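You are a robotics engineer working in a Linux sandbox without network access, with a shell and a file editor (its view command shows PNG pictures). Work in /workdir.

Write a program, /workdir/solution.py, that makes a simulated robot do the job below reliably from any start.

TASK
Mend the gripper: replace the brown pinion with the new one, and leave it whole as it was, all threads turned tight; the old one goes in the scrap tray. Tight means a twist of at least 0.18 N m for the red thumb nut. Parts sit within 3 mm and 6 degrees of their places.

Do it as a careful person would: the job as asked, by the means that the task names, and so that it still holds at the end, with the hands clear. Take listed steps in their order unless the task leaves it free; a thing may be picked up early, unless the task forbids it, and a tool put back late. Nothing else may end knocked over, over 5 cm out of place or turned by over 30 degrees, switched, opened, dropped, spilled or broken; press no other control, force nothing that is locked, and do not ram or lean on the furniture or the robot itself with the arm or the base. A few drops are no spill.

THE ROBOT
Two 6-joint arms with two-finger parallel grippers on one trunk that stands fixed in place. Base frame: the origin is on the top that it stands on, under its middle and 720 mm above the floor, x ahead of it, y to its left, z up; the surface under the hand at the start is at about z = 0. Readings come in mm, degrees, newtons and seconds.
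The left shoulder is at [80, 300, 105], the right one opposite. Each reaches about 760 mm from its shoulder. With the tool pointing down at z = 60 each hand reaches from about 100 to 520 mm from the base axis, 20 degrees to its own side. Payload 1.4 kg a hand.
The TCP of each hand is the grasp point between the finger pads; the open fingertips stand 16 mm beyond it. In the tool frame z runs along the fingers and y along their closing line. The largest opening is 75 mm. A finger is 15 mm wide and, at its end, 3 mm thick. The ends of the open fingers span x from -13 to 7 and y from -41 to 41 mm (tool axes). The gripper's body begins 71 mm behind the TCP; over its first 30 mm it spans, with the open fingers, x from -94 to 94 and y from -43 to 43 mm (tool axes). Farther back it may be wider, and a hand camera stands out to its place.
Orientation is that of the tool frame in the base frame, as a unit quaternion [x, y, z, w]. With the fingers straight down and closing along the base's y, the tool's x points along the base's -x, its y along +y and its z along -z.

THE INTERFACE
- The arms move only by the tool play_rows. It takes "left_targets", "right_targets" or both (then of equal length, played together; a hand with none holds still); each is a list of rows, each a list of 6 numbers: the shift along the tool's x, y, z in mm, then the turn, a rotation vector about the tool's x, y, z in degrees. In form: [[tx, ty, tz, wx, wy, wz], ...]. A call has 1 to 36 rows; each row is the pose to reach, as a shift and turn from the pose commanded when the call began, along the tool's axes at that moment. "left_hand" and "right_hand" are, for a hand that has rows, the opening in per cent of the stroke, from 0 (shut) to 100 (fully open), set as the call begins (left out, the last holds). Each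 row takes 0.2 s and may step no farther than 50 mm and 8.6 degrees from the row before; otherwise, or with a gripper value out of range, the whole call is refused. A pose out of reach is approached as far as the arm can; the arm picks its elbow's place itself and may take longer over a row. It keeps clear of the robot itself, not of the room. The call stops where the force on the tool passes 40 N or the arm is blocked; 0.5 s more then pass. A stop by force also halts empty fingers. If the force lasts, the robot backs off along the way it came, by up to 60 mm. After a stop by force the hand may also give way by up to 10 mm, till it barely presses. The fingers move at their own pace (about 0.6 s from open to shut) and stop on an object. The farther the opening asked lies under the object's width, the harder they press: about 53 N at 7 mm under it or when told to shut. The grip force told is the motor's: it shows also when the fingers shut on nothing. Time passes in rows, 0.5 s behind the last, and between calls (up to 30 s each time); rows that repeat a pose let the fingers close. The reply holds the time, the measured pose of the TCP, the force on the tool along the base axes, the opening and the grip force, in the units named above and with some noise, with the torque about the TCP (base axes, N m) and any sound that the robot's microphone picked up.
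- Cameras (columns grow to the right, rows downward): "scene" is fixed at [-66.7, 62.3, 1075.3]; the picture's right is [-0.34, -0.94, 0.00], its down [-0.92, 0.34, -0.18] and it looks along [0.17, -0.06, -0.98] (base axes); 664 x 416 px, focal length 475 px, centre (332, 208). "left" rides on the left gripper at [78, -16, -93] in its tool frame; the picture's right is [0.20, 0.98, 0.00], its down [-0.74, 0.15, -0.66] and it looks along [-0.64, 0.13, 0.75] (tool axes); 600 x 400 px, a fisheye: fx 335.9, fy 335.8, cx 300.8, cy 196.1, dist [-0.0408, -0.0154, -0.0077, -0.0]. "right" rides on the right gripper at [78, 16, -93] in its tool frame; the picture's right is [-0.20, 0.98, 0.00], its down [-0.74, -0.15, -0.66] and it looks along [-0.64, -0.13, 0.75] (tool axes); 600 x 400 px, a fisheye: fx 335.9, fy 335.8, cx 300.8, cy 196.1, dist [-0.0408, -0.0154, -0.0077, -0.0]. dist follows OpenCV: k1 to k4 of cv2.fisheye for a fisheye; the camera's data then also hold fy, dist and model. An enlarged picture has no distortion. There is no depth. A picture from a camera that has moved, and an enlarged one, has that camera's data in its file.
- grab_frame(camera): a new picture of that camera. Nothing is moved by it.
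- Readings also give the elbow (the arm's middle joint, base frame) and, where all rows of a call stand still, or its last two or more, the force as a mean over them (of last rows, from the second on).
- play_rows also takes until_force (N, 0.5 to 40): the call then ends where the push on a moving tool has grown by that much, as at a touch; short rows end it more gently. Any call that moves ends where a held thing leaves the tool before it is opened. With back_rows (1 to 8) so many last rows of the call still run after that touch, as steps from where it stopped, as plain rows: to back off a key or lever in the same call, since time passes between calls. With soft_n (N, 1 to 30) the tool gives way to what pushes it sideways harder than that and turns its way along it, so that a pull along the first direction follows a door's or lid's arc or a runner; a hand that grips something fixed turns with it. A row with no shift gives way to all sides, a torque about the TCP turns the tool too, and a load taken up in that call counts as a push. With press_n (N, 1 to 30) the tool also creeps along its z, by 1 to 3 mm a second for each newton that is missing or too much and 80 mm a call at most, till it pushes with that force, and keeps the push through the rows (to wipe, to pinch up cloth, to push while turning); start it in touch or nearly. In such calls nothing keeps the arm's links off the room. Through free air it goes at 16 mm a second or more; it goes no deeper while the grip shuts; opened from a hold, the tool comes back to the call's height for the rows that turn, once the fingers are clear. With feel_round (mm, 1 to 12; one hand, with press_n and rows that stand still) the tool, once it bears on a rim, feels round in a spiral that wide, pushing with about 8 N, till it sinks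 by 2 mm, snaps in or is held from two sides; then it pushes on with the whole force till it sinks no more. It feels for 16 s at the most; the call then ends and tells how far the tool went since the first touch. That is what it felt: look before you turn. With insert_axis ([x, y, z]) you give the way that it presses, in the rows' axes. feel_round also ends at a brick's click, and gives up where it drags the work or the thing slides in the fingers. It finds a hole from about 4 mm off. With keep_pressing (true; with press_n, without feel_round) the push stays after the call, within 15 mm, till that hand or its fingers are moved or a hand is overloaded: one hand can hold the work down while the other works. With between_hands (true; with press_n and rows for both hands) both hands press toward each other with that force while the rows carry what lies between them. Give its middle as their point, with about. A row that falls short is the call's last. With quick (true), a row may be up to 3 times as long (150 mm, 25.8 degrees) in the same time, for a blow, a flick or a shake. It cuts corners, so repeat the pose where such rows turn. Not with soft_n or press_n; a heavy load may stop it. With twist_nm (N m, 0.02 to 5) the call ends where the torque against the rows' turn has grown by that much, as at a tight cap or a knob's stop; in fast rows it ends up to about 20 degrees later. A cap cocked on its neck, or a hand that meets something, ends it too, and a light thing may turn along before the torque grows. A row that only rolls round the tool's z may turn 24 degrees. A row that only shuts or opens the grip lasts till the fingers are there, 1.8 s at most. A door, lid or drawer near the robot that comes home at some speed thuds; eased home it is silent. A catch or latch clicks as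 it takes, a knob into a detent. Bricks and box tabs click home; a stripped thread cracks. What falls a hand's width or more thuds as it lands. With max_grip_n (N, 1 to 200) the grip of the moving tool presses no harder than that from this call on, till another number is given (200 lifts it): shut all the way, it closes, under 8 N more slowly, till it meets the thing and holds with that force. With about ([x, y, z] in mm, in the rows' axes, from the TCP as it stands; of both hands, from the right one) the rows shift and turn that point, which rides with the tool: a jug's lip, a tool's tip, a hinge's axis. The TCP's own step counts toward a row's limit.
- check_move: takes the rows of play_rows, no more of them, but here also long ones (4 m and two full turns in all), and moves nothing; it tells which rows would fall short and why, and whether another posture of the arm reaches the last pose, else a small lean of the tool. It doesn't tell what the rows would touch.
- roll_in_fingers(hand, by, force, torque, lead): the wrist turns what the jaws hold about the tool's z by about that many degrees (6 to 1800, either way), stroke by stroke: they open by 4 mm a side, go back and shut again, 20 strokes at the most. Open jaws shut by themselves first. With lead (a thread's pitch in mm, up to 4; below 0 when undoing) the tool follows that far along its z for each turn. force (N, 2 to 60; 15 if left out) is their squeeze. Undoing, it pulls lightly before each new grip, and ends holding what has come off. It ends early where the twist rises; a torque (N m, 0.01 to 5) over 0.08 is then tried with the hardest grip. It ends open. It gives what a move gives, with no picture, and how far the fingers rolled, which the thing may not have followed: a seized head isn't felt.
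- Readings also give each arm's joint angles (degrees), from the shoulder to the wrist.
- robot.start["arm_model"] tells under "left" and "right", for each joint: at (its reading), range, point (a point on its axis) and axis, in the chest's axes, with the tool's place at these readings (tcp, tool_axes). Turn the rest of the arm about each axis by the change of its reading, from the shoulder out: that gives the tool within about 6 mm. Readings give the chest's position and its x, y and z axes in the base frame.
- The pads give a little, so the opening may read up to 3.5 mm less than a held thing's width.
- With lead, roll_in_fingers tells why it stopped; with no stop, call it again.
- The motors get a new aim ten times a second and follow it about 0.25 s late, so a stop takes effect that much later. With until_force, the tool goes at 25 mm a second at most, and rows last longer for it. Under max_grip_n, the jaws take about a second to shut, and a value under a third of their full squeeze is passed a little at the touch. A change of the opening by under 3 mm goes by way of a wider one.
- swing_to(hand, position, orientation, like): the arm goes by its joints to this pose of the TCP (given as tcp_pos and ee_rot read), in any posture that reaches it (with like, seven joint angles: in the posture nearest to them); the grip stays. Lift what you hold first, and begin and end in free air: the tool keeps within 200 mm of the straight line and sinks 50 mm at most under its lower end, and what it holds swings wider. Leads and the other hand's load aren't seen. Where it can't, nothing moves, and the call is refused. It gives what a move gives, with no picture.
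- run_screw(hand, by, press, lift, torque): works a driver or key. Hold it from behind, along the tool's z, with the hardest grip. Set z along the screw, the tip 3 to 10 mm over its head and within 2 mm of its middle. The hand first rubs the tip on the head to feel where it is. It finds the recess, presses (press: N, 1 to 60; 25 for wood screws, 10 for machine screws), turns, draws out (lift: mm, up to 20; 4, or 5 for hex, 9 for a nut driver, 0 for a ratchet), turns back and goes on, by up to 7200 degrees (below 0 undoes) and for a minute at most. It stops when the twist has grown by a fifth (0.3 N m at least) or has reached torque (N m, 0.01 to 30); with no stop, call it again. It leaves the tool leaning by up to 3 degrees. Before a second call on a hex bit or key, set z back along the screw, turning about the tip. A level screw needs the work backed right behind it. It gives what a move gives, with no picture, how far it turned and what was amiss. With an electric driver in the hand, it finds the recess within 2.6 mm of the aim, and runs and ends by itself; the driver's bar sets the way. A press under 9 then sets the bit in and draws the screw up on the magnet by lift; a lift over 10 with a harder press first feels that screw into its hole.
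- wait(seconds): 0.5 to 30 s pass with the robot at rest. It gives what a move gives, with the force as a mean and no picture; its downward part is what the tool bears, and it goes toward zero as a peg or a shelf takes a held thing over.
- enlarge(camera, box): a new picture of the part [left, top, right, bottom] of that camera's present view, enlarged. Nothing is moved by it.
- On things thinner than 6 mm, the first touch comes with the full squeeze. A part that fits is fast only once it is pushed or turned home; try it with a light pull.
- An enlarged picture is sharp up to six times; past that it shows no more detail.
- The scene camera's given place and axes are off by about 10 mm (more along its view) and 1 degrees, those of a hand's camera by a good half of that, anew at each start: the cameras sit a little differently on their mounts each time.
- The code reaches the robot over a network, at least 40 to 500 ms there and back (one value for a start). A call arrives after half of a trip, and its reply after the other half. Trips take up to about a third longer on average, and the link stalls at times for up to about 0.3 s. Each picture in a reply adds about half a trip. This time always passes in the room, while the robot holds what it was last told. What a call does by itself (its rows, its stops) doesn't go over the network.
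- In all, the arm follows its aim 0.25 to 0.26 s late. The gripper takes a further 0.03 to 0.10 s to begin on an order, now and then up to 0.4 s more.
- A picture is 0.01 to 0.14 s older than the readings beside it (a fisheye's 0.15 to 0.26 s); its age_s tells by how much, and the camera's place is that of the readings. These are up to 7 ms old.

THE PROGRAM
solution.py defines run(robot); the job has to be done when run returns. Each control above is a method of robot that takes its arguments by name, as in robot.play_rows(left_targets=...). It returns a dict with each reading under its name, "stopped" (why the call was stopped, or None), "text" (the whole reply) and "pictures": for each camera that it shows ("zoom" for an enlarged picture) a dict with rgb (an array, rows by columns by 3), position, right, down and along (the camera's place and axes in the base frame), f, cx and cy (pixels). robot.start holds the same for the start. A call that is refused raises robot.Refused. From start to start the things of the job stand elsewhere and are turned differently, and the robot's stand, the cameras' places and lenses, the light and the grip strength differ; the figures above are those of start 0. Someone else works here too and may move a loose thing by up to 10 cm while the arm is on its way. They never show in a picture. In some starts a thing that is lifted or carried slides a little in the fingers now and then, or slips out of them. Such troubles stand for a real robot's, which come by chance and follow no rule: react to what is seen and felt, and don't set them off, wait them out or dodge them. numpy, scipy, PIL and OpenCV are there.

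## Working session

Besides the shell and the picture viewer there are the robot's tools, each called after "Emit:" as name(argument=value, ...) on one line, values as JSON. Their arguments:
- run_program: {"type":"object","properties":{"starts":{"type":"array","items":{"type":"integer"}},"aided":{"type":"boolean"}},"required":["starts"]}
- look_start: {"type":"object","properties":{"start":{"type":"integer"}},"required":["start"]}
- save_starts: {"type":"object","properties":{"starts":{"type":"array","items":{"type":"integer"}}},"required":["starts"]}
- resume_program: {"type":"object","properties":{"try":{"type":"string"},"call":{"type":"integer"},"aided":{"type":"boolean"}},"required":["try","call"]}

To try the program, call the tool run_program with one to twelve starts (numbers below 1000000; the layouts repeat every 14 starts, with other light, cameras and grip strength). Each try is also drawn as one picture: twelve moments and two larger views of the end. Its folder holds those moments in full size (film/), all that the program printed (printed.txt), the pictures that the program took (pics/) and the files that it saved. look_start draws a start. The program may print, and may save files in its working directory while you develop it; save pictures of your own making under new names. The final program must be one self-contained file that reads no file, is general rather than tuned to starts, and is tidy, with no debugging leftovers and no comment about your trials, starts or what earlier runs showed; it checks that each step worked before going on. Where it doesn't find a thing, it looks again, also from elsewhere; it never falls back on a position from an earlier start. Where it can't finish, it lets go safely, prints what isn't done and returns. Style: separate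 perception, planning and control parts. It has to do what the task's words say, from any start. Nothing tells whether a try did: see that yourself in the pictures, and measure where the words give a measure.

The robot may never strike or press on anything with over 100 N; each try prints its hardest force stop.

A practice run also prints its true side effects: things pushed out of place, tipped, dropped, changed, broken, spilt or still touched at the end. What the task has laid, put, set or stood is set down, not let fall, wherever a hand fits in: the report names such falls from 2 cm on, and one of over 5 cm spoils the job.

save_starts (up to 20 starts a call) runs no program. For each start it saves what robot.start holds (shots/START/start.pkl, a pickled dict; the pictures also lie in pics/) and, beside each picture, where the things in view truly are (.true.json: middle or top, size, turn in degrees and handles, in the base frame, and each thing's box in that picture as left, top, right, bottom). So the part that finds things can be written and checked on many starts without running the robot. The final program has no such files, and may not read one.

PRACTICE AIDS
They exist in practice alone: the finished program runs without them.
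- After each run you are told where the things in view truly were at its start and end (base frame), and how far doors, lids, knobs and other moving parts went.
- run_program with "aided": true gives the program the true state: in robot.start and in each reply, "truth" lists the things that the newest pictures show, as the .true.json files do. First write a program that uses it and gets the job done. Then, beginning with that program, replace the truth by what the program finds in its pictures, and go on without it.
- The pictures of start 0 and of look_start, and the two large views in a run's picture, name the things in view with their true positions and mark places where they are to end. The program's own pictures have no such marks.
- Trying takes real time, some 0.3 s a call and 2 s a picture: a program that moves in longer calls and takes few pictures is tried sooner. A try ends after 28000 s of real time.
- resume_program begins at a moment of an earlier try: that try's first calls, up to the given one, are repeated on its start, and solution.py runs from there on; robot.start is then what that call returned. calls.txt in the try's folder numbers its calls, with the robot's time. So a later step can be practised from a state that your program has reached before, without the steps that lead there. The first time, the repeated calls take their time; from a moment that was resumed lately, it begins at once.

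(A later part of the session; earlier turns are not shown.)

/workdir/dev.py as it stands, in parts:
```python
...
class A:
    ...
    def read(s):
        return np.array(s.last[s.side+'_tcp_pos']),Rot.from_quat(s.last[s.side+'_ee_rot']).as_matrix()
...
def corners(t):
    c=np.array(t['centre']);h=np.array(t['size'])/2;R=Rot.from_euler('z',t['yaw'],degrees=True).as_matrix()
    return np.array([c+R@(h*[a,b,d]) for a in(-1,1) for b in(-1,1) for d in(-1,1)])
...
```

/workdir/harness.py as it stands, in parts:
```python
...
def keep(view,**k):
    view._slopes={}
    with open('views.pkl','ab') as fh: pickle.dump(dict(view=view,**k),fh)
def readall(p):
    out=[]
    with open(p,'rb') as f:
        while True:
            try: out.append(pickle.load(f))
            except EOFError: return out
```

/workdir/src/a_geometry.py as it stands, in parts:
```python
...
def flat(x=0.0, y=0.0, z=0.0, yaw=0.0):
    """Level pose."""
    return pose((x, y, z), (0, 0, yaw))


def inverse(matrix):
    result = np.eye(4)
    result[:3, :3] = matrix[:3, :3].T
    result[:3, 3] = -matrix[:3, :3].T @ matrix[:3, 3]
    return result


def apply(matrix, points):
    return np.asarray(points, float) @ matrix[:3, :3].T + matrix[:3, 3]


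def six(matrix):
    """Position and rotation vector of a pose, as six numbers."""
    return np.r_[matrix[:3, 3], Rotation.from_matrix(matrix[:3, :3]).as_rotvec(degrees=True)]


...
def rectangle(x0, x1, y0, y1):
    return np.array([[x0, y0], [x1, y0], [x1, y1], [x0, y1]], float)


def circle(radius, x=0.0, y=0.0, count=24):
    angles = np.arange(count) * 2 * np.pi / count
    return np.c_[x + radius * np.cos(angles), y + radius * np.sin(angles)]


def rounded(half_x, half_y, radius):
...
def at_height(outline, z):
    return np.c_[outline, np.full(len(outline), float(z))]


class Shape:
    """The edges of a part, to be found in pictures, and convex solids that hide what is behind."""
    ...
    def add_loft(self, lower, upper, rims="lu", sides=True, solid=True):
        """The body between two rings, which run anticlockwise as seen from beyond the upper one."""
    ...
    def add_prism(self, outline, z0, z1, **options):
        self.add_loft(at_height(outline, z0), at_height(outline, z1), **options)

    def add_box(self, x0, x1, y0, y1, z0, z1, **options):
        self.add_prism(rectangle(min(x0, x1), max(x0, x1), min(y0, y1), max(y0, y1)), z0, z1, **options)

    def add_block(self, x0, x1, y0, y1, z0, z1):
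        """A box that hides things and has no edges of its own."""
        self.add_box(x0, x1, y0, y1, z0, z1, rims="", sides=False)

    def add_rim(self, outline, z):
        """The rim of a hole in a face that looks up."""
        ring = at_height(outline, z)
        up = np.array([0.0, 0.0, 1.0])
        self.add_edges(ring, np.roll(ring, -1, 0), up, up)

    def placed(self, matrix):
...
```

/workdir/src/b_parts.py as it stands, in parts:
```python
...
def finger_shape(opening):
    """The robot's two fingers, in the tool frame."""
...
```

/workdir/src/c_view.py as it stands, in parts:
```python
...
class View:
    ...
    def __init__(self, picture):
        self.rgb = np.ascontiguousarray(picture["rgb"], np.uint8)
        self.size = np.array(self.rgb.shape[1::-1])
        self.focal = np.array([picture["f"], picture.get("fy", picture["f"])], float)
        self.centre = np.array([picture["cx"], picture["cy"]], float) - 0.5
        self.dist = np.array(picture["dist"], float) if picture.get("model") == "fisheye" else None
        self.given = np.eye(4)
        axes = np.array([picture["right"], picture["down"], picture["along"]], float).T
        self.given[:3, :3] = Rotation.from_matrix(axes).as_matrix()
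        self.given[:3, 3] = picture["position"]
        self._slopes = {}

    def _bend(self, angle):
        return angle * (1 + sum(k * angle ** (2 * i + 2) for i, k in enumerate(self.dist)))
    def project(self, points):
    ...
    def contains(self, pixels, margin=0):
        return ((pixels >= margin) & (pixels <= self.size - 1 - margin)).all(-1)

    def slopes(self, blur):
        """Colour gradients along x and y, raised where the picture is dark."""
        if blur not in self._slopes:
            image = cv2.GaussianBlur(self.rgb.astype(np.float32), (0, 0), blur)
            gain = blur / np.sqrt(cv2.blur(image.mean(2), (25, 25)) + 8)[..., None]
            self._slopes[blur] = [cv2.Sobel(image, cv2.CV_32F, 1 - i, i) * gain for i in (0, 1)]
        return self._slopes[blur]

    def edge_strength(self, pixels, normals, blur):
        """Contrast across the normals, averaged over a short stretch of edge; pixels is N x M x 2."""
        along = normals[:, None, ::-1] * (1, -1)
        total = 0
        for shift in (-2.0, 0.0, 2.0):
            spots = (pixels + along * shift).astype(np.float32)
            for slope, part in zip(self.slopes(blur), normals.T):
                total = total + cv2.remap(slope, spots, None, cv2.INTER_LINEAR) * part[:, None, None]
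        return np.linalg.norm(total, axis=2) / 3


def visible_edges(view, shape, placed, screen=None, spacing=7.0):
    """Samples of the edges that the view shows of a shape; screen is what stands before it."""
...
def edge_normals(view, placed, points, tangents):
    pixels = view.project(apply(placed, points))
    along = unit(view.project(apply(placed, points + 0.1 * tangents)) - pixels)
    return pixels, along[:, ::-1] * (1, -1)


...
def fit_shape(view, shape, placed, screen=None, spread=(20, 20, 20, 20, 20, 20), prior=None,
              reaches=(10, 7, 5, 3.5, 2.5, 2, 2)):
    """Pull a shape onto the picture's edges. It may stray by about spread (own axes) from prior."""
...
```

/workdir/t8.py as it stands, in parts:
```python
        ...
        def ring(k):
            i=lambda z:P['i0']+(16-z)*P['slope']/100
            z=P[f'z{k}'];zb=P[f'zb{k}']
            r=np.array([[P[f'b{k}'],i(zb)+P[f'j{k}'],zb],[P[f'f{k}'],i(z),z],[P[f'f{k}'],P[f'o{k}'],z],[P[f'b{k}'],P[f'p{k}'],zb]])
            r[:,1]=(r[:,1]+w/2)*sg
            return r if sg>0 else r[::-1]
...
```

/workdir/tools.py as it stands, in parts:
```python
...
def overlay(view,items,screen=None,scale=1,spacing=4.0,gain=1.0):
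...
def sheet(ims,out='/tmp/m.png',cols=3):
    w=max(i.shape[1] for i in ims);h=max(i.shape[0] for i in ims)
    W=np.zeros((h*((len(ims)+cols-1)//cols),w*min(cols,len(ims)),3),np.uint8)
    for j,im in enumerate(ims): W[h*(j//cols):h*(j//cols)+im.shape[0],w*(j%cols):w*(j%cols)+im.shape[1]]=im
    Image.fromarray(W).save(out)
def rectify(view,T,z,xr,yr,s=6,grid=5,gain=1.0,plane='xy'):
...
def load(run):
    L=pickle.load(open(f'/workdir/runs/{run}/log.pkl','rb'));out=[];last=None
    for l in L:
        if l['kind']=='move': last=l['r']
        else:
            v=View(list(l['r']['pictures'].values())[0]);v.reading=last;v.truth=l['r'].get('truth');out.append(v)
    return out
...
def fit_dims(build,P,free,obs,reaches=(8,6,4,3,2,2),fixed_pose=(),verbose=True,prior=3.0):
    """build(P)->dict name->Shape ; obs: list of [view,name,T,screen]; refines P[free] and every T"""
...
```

View /tmp/m.png

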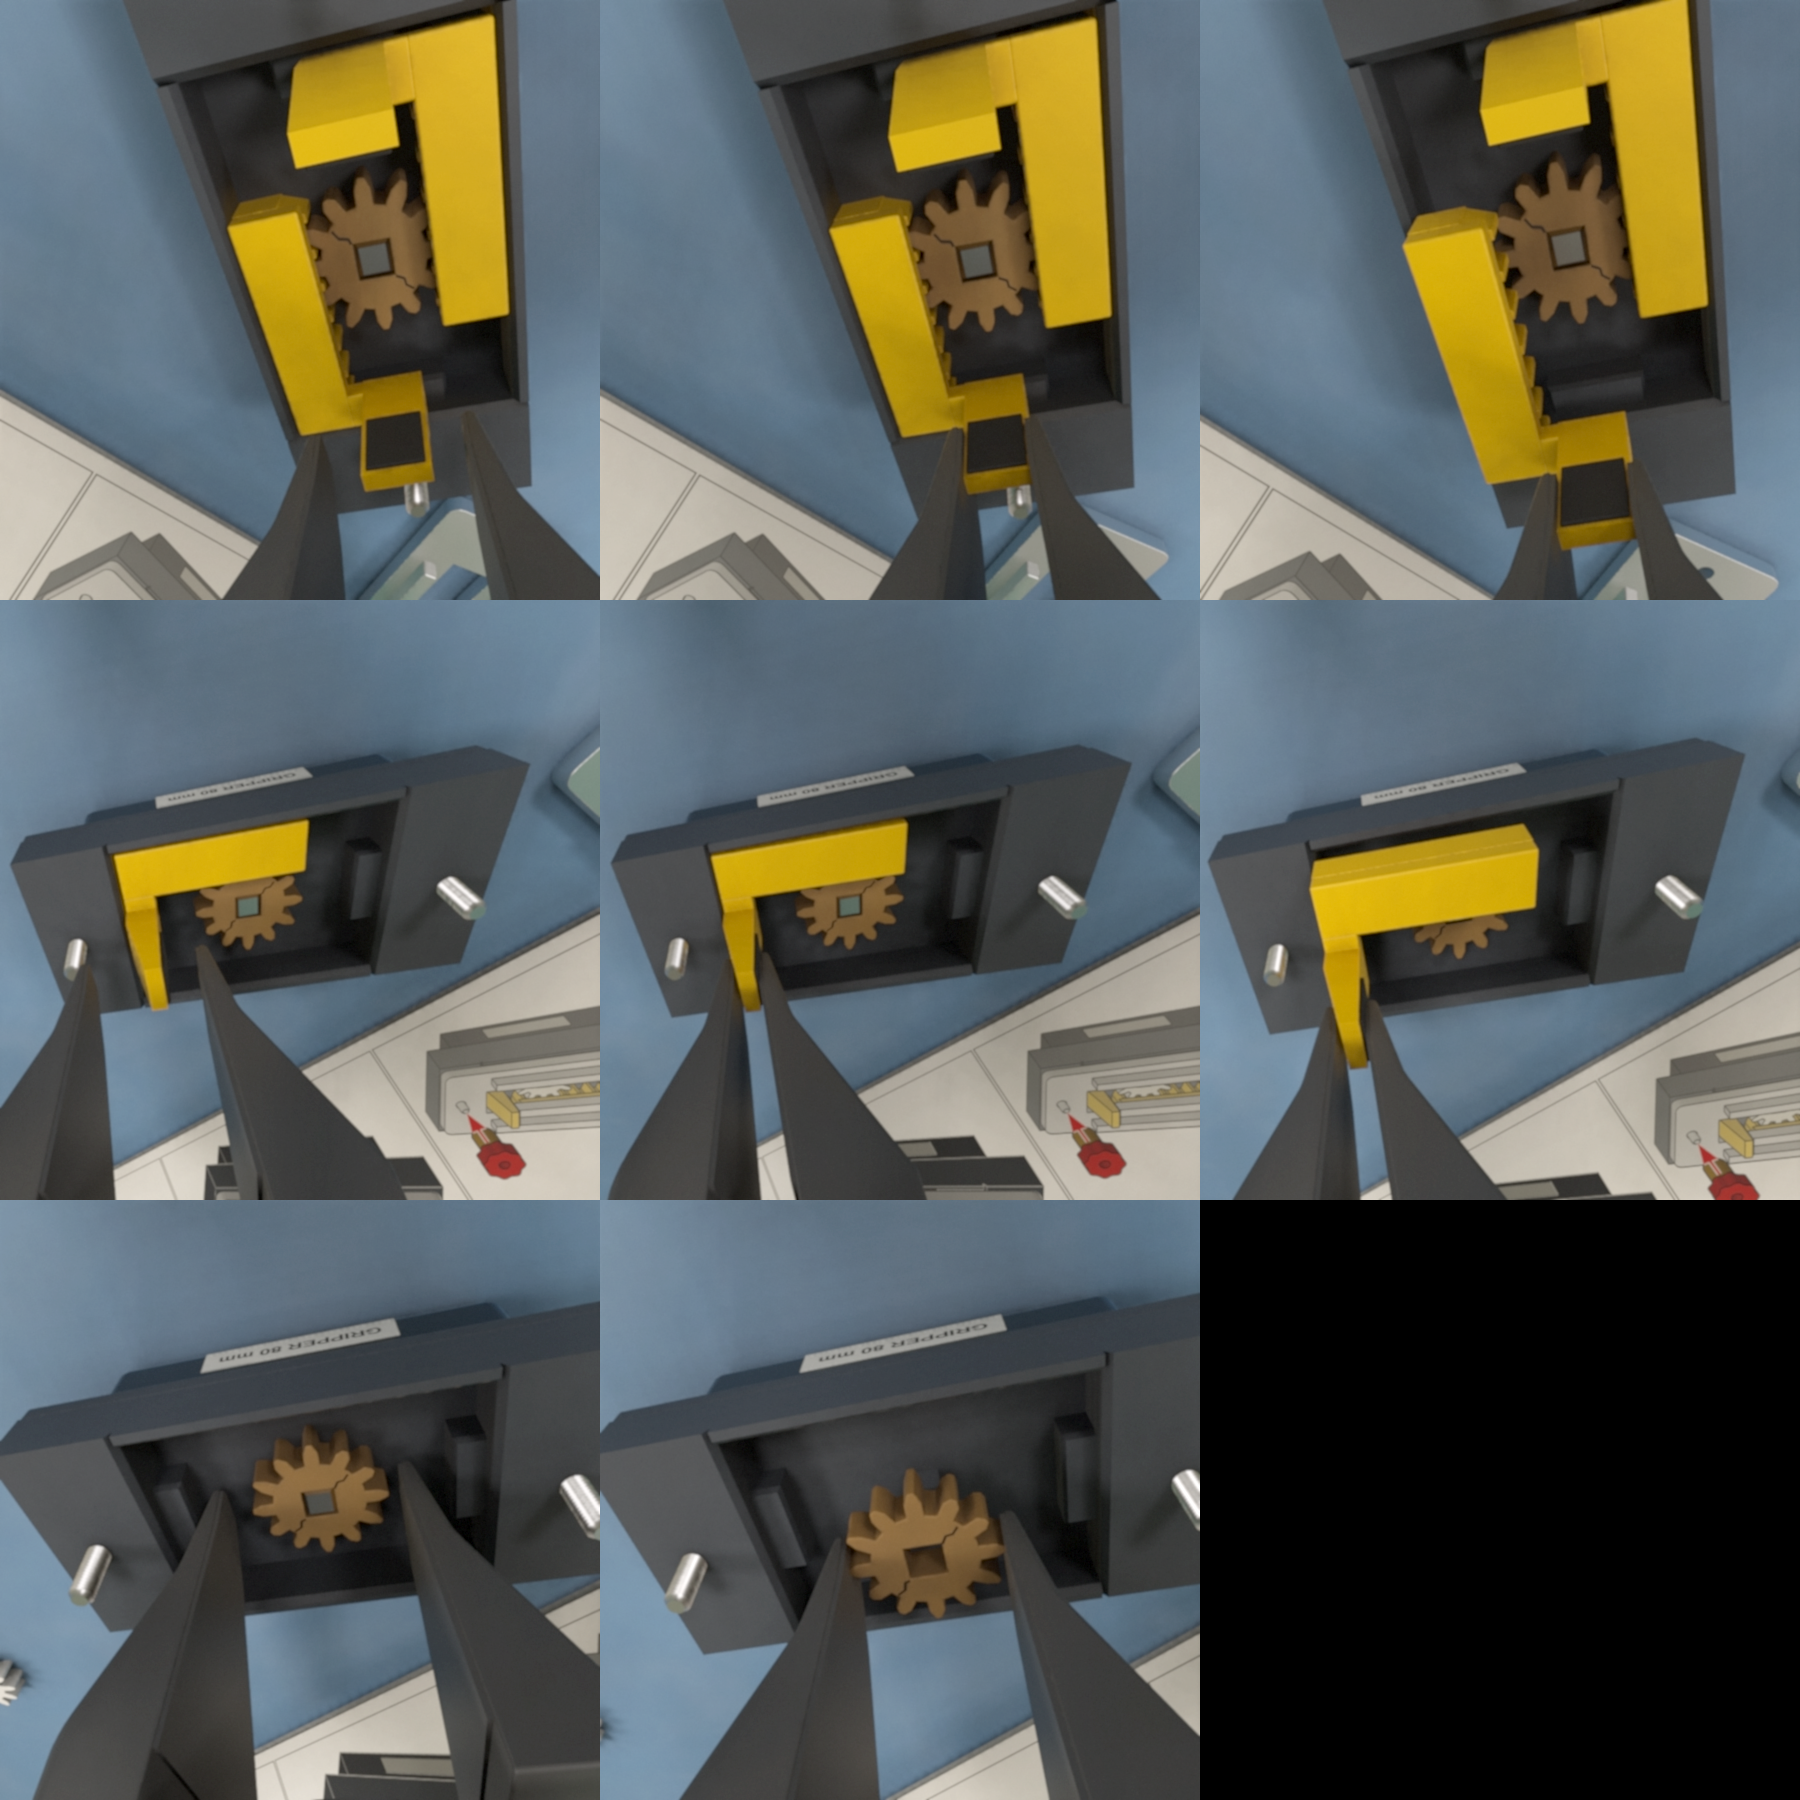

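View /tmp/m2.png

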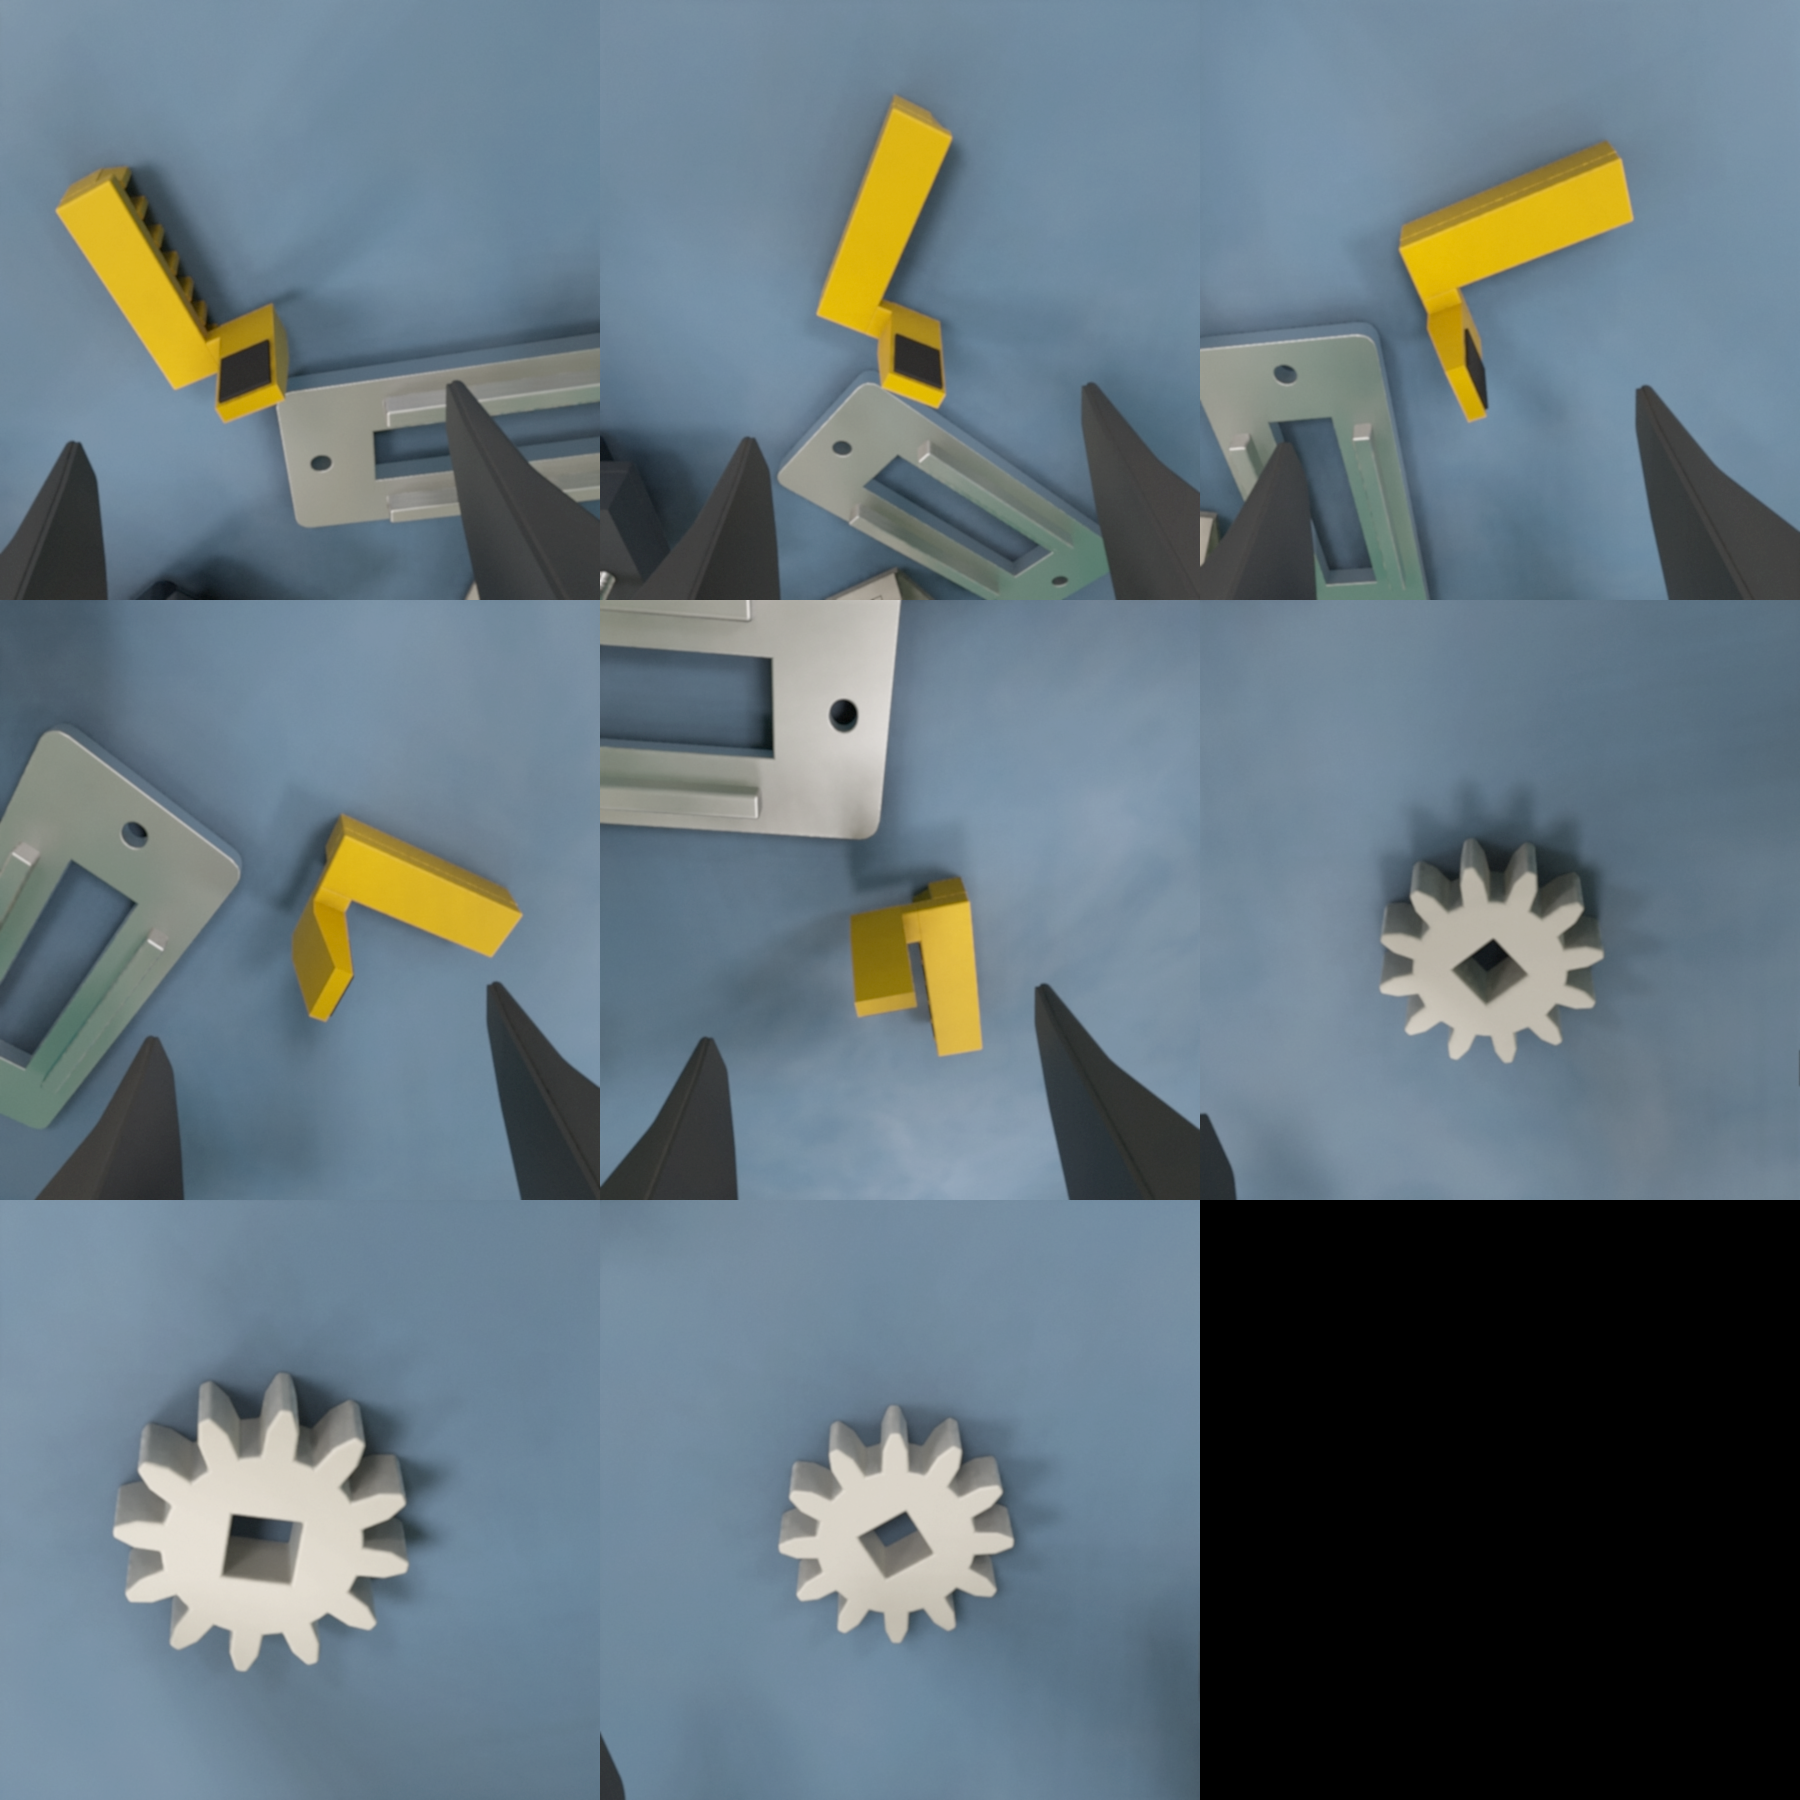

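View /tmp/m3.png

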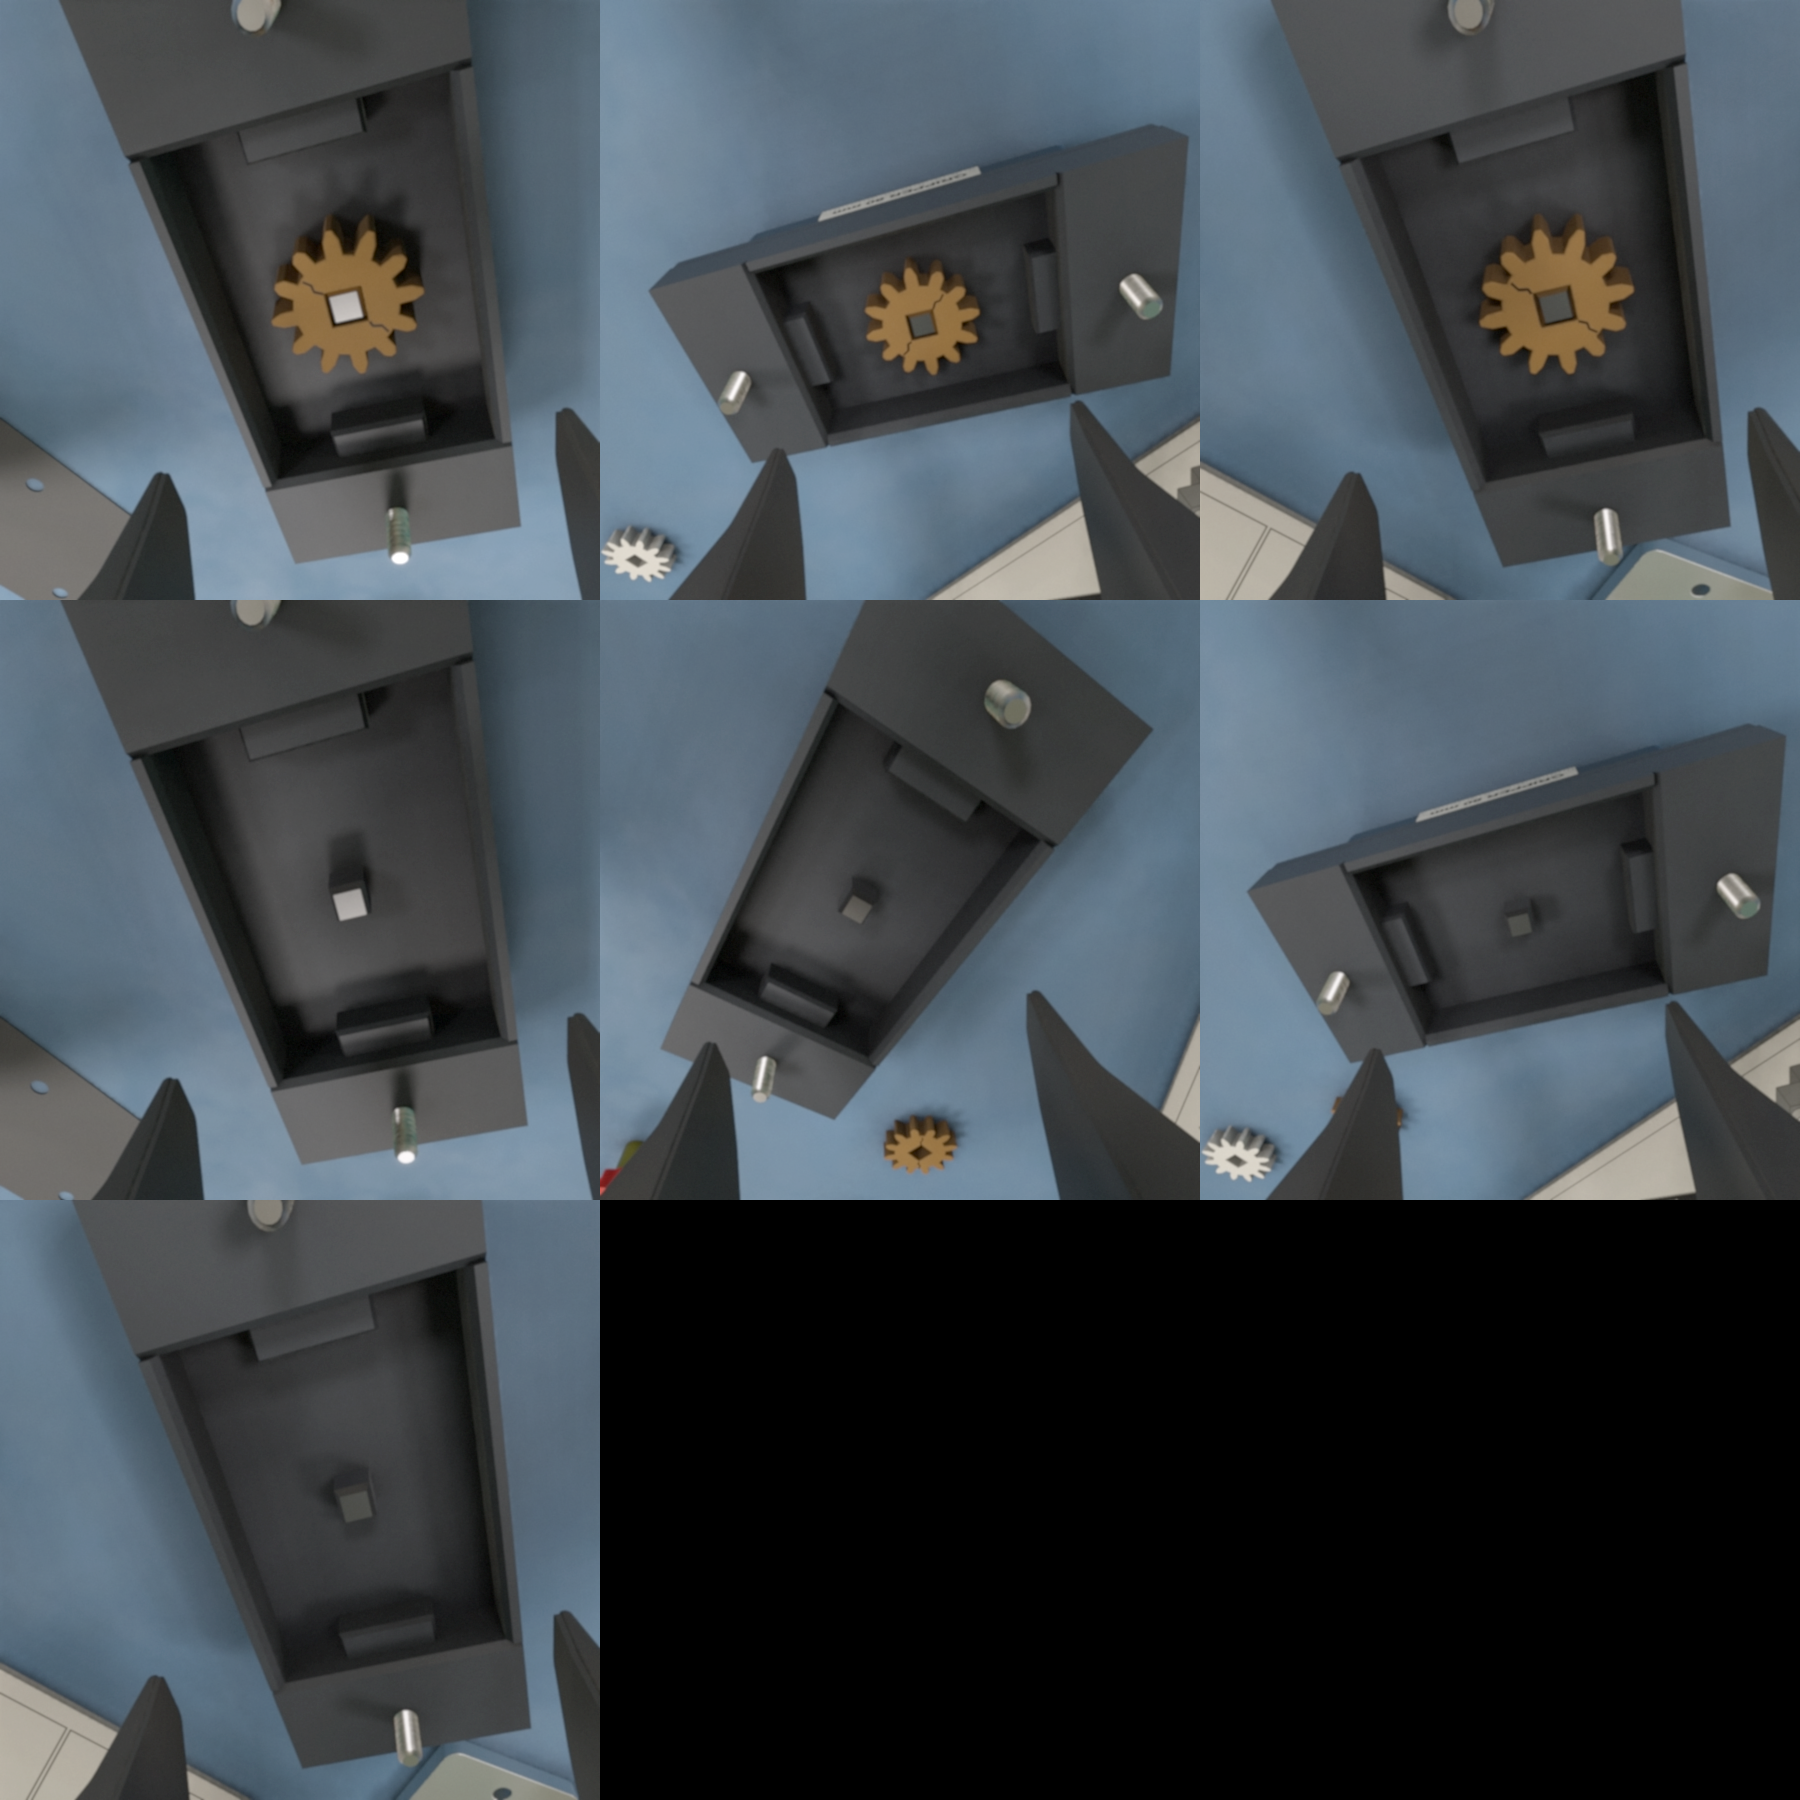

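```bash
cd /workdir
cat > t13.py <<'E'
from harness import *
from tools import *
from b_parts import *
A=readall('runs/016_start4/views.pkl')
scr=lambda v:finger_shape(v['w']).placed(inverse(v['mount']))
def pin(P):
    s=Shape();ring=[]
    for k in range(12):
        pts=np.array([[P['r0'],-P['w0']],[P['r1'],-P['w1']],[P['r2'],-P['w2']],[P['r2'],P['w2']],[P['r1'],P['w1']],[P['r0'],P['w0']]])
        ring.append(apply(flat(yaw=30*k),at_height(pts,0))[:,:2]);s.add_prism(ring[-1],0,10,rims='',sides=False)
    s.add_prism(np.vstack(ring),0,P['h'],solid=False);s.add_prism(circle(11.5,count=12),0,10,rims='',sides=False)
    s.add_rim(rectangle(-P['q'],P['q'],-P['q'],P['q']),P['h'])
    return {'p':s}
P=dict(r0=11.6,w0=1.8,r1=15,w1=1.8,r2=17.5,w2=.6,h=10,q=4)
obs=[]
for v in A:
    if v['kind']=='new':
        f=max((fit_shape(v['view'],pin(P)['p'],v['T']@flat(x,y,0,-5),scr(v),spread=(10,10,1,1,1,10),reaches=(14,10,7,5,3,2)) for x in(-4,-2,0) for y in(-6,-4,-2)),key=lambda f:f.score)
        print(f.score,six(inverse(v['T'])@f.placed));obs.append([v['view'],'p',f.placed,scr(v)])
P=fit_dims(pin,P,['r0','w0','r1','w1','w2','h','q'],obs)
ims=[overlay(o[0],[(pin(P)['p'],o[2])])[100:500,100:500] for o in obs]
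def jaw(P):
    s=Shape()
    s.add_box(P['x0'],P['x1'],P['y0'],P['y1'],P['zf'],P['zt'])
    s.add_box(P['x0'],P['x1'],18,P['y1'],0,P['zf'],rims='l')
    r=lambda x0,z:at_height(rectangle(x0,P['xi'],-P['yu'],P['yu']),z)
    s.add_loft(r(P['x0'],P['zu']),r(P['x0'],P['zk']),rims='l');s.add_loft(r(P['x0'],P['zk']),r(P['xt'],48),rims='u')
    s.add_block(P['x0'],P['xi'],8,14,P['zf'],P['zt'])
    return {'j':s}
P=dict(x0=-39.6,x1=15.6,y0=13,y1=28.3,zf=10.5,zt=16.3,xi=-30,yu=9,zu=9,zk=26,xt=-35)
obs=[]
for v in A:
    if v['kind']=='jaw':
        T=v['T']@flat(0,0,0,131)@flat(34,0,0)
        f=max((fit_shape(v['view'],jaw(P)['j'],T@flat(x,y,0),scr(v),spread=(10,10,1,1,1,10),reaches=(20,14,10,7,5,3,2)) for x in(-3,0,3) for y in(-3,0,3)),key=lambda f:f.score)
        print(f.score,six(inverse(T)@f.placed));obs.append([v['view'],'j',f.placed,scr(v)])
for o in pickle.load(open('/tmp/obs_open.pkl','rb'))[2:7]:
    pass
P=fit_dims(jaw,P,['x1','y0','zf','zt','xi','yu','zu','zk','xt'],obs,prior=1.5)
ims+=[overlay(o[0],[(jaw(P)['j'],o[2])],o[3])[60:460,30:430] if i in(0,1) else overlay(o[0],[(jaw(P)['j'],o[2])],o[3])[100:500,150:550] for i,o in enumerate(obs)]
pickle.dump(obs,open('/tmp/obs_jaw.pkl','wb'))
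sheet(ims,cols=4)
E
python3 t13.py
```

```text
0.6957641635283106 [-2.65 -0.3  -0.49 -0.14 -0.09 -5.31]
0.17641365221762095 [-2.57 -0.93  0.57  0.42 -0.38 -5.84]
0.16187809058102648 [-3.87 -6.17  0.05  0.37 -0.25 -4.59]
r0=11.81±0.05 w0=1.87±0.04 r1=15.24±0.19 w1=1.70±0.06 w2=0.58±0.04 h=9.67±0.16 q=4.00±3.00 | score 0.37 rms 0.40
0.6217315560475777 [-0.7   0.11  0.06 -0.73  0.22 -0.24]
0.6626194221864435 [-0.34 -0.39  0.22 -1.34  0.43 -0.59]
0.7480779399145818 [-0.08 -0.34 -0.14 -0.51  0.55 -0.83]
0.702163142339531 [ 0.47 -0.01 -0.27 -0.58  0.24 -0.51]
0.761238105388454 [ 0.76  1.2  -0.33 -0.66  0.03 -0.31]
x1=15.78±0.33 y0=13.24±0.09 zf=9.22±0.25 zt=16.32±0.21 xi=-30.04±0.14 yu=9.04±0.11 zu=10.23±0.35 zk=25.37±0.96 xt=-34.85±0.16 | score 0.77 rms 0.26
```

View /tmp/m.png

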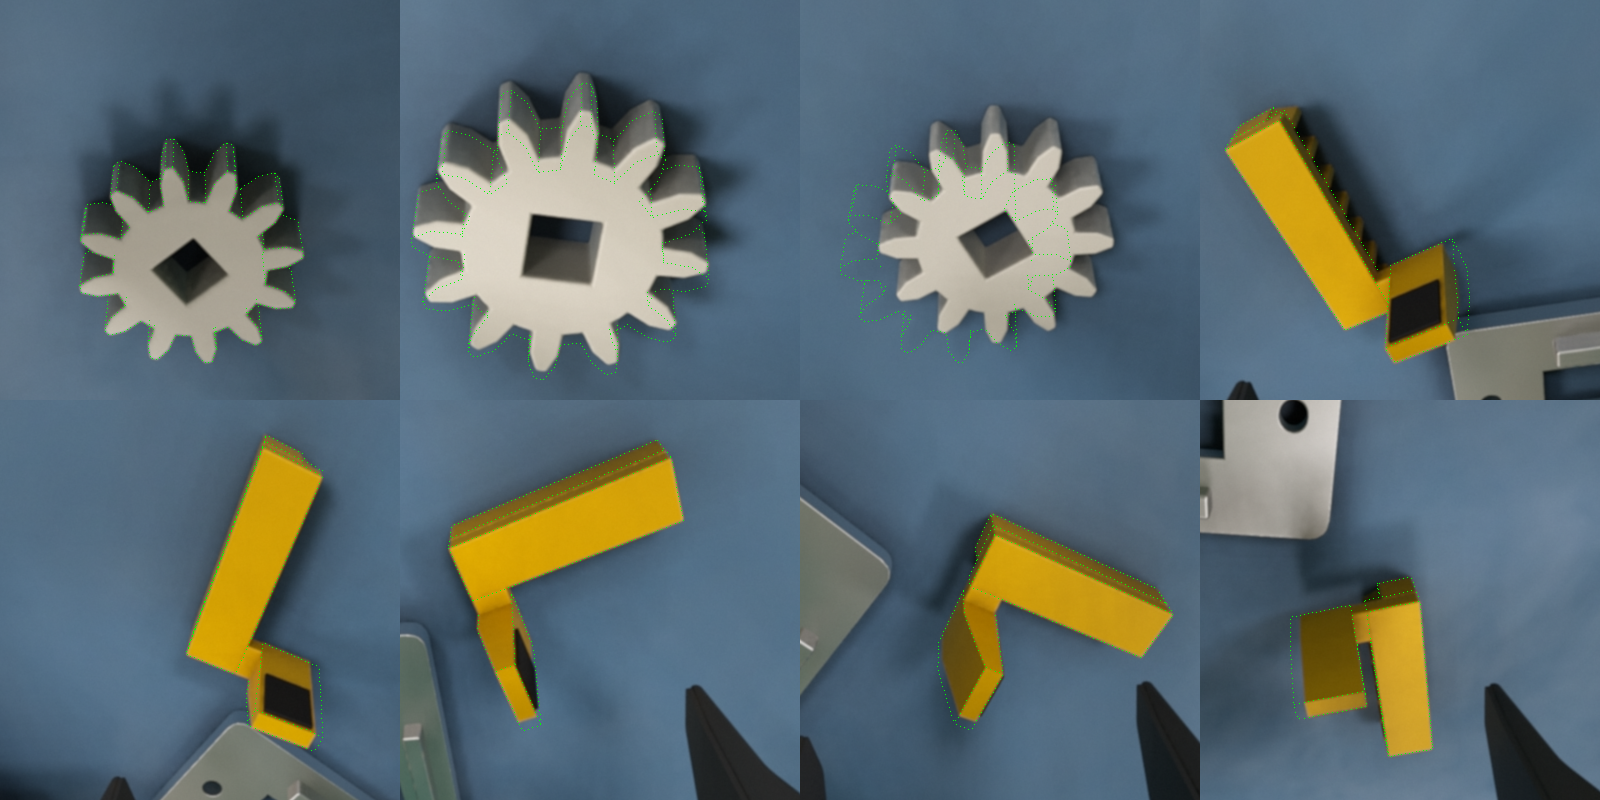

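```bash
cd /workdir && python3 - <<'E'
s=open('src/c_view.py').read()
s=s.replace('''        self._slopes = {}

    def _bend''','''        self._slopes, self._edge_maps = {}, {}

    def _bend''')
s=s.replace('''    def edge_strength(self''','''    def edge_maps(self, slack):
        """For eight directions, how clear an edge across that direction lies within slack pixels."""
        if slack not in self._edge_maps:
            along_x, along_y = self.slopes(1.2)
            power = np.stack([((along_x * np.cos(angle) + along_y * np.sin(angle)) ** 2).sum(2)
                              for angle in np.arange(8, dtype=np.float32) * np.float32(np.pi / 8)], 2)
            most = power.max(2, keepdims=True)
            maps = most / (most + 3.0 ** 2) * (power / (most + 1e-6)) ** 3
            disc = cv2.getStructuringElement(cv2.MORPH_ELLIPSE, (2 * slack + 1, 2 * slack + 1))
            maps = cv2.GaussianBlur(cv2.dilate(maps, disc), (0, 0), 0.6 * slack + 0.3)
            self._edge_maps[slack] = maps - 0.6 * maps.mean(2, keepdims=True)
        return self._edge_maps[slack]

    def edge_strength(self''')
s+='''

def search_shape(view, shape, placed, screen, span, yaws, most=4):
    """The likeliest poses of a shape within span of placed, in its own xy plane, at the given turns."""
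    pixel = np.linalg.norm(apply(placed, shape.corners.mean(0))) / view.focal[0]
    step = max(span / 11, 3 * pixel)
    marks = np.arange(-np.ceil(span / step), np.ceil(span / step) + 1) * step
    shifts = np.stack(np.meshgrid(marks, marks, [0.0]), -1).reshape(-1, 3)
    maps = view.edge_maps(int(np.clip(round(0.5 * step / pixel), 2, 9)))
    found = []
    for yaw in yaws:
        turned = placed @ flat(yaw=yaw)
        _, _, points, tangents = visible_edges(view, shape, turned, screen)
        if len(points) < 8:
            continue
        every = len(points) // 200 + 1
        points, tangents = points[::every], tangents[::every]
        normals = edge_normals(view, turned, points, tangents)[1]
        direction = np.round(np.arctan2(normals[:, 1], normals[:, 0]) * 8 / np.pi).astype(int) % 8
        pixels = view.project(apply(turned, points) + (shifts @ placed[:3, :3].T)[:, None])
        columns, rows = np.clip(np.round(pixels).astype(int), 0, view.size - 1).transpose(2, 0, 1)
        scores = (maps[rows, columns, direction] * view.contains(pixels)).mean(1)
        grid = scores.reshape(len(marks), -1).astype(np.float32)
        peaks = np.flatnonzero(grid == cv2.dilate(grid, np.ones((3, 3), np.uint8)))
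        found += [(scores[i], *shifts[i, :2], yaw) for i in peaks[np.argsort(-scores[peaks])[:most]]]
    return [placed @ flat(x, y, 0, yaw) for _, x, y, yaw in sorted(found, reverse=True)[:most]]


def locate_shape(view, shape, placed, screen=None, span=6.0, yaws=(0,), spread=(8, 8, 3, 2, 2, 8)):
    """Search for a shape round a pose, and fit it."""
    fits = [fit_shape(view, shape, guess, screen, spread)
            for guess in [placed] + search_shape(view, shape, placed, screen, span, yaws)]
    return max(fits, key=lambda fit: fit.score * min(fit.count / 30, 1))
'''
open('src/c_view.py','w').write(s)
s=open('harness.py').read()
s=s.replace("view._slopes={}","view._slopes={};view._edge_maps={}")
s=s.replace("try: out.append(pickle.load(f))","try:\n                out.append(pickle.load(f))\n                if isinstance(out[-1],dict) and 'view' in out[-1]: out[-1]['view']._edge_maps={}")
open('harness.py','w').write(s)
E
cat > t14.py <<'E'
from harness import *
from tools import *
from b_parts import *
import time
A=readall('runs/016_start4/views.pkl')+readall('runs/015_start4/views.pkl')
scr=lambda v:finger_shape(v['w']).placed(inverse(v['mount']))
def body(P):
    s=Shape()
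    for sx in(1,-1):
        s.add_box(sx*P['xi'],sx*P['xo'],-P['y'],P['y'],P['zb'],P['top'],rims='u',sides=False)
        s.add_box(-P['xi'],P['xi'],sx*P['yi'],sx*P['y'],P['zb'],P['ts'],rims='u',sides=False)
        s.add_prism(circle(P['r'],sx*58,0,16),P['top'],P['sz'],rims='',sides=True)
        s.add_prism(circle(P['rt'],sx*58,0,16),P['sz'],61,rims='u',sides=False)
    s.add_box(-P['xo'],P['xo'],-P['y'],P['y'],P['zb'],P['top'],rims='l',solid=False);s.add_block(-70,70,-31.5,31.5,23.5,28)
    s.add_prism(rounded(P['bx'],P['by'],4),P['bz'],P['zb'],rims='l')
    return {'b':s}
P=dict(xi=41,xo=70,y=32,yi=30,top=45,ts=44,r=3,rt=2.1,sz=60,zb=23,bx=48,by=28,bz=2)
obs=[]
for v in A:
    if v['kind'] in('bare','pinion_in','open'):
        t=time.time();f=locate_shape(v['view'],body(P)['b'],v['T'],scr(v),yaws=(-2,0,2))
        print(v['kind'],'%.2f'%f.score,six(inverse(v['T'])@f.placed),'%.2fs'%(time.time()-t));obs.append([v['view'],'b',f.placed,scr(v)])
P=fit_dims(body,P,['xi','xo','y','yi','top','ts','r','rt','zb','bx','by','bz'],obs,prior=1.5)
pickle.dump(obs,open('/tmp/obs_body.pkl','wb'))
sheet([overlay(obs[i][0],[(body(P)['b'],obs[i][2])],obs[i][3],gain=2) for i in(3,5)]+[rectify(obs[i][0],obs[i][2],44.5,(-45,30),(-37,37),s=8,gain=2.2) for i in(3,5)],cols=2)
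E
python3 t14.py
```

```text
pinion_in 0.67 [-1.1  -0.55  0.38  0.24  0.23 -0.21] 0.31s
pinion_in 0.51 [-1.74 -0.62  1.01  1.05  2.05  0.41] 0.28s
pinion_in 0.71 [ 0.5  -1.79  0.96  0.38  0.43 -0.17] 0.29s
bare 0.67 [-0.75 -0.25  0.42  0.17  0.35 -0.23] 0.29s
bare 0.65 [-1.43 -0.76  1.44  0.88  0.75 -0.18] 0.29s
bare 0.51 [-1.01 -0.5   0.51  0.77 -0.27 -0.4 ] 0.28s
bare 0.71 [ 0.61 -1.58  0.95  0.47  0.43 -0.21] 0.29s
open 0.66 [-0.87  0.86  0.6   0.29  0.28 -0.14] 0.27s
open 0.67 [-1.43 -0.01  0.69  0.03  0.46 -0.02] 0.28s
open 0.52 [-1.06 -0.65  0.3  -0.35  0.19  0.03] 0.29s
open 0.53 [-0.12 -0.9   0.73  0.77 -0.57 -0.25] 0.27s
open 0.64 [ 0.82 -0.84  0.72  0.43  0.38 -0.18] 0.29s
open 0.71 [-3.19 -1.65 -4.68  0.3  -0.3  -0.19] 0.27s
open 0.56 [-0.83 -0.33 -0.06 -0.33 -0.44 -0.19] 0.26s
open 0.67 [-1.18  0.06  0.89 -0.53  2.31 -0.58] 0.26s
xi=41.94±0.04 xo=70.06±0.06 y=32.03±0.03 yi=29.73±0.03 top=44.81±0.12 ts=44.84±0.13 r=3.12±0.04 rt=1.98±0.04 zb=23.15±0.24 bx=47.97±1.22 by=27.41±0.30 bz=2.29±1.25 | score 0.77 rms 0.22
```

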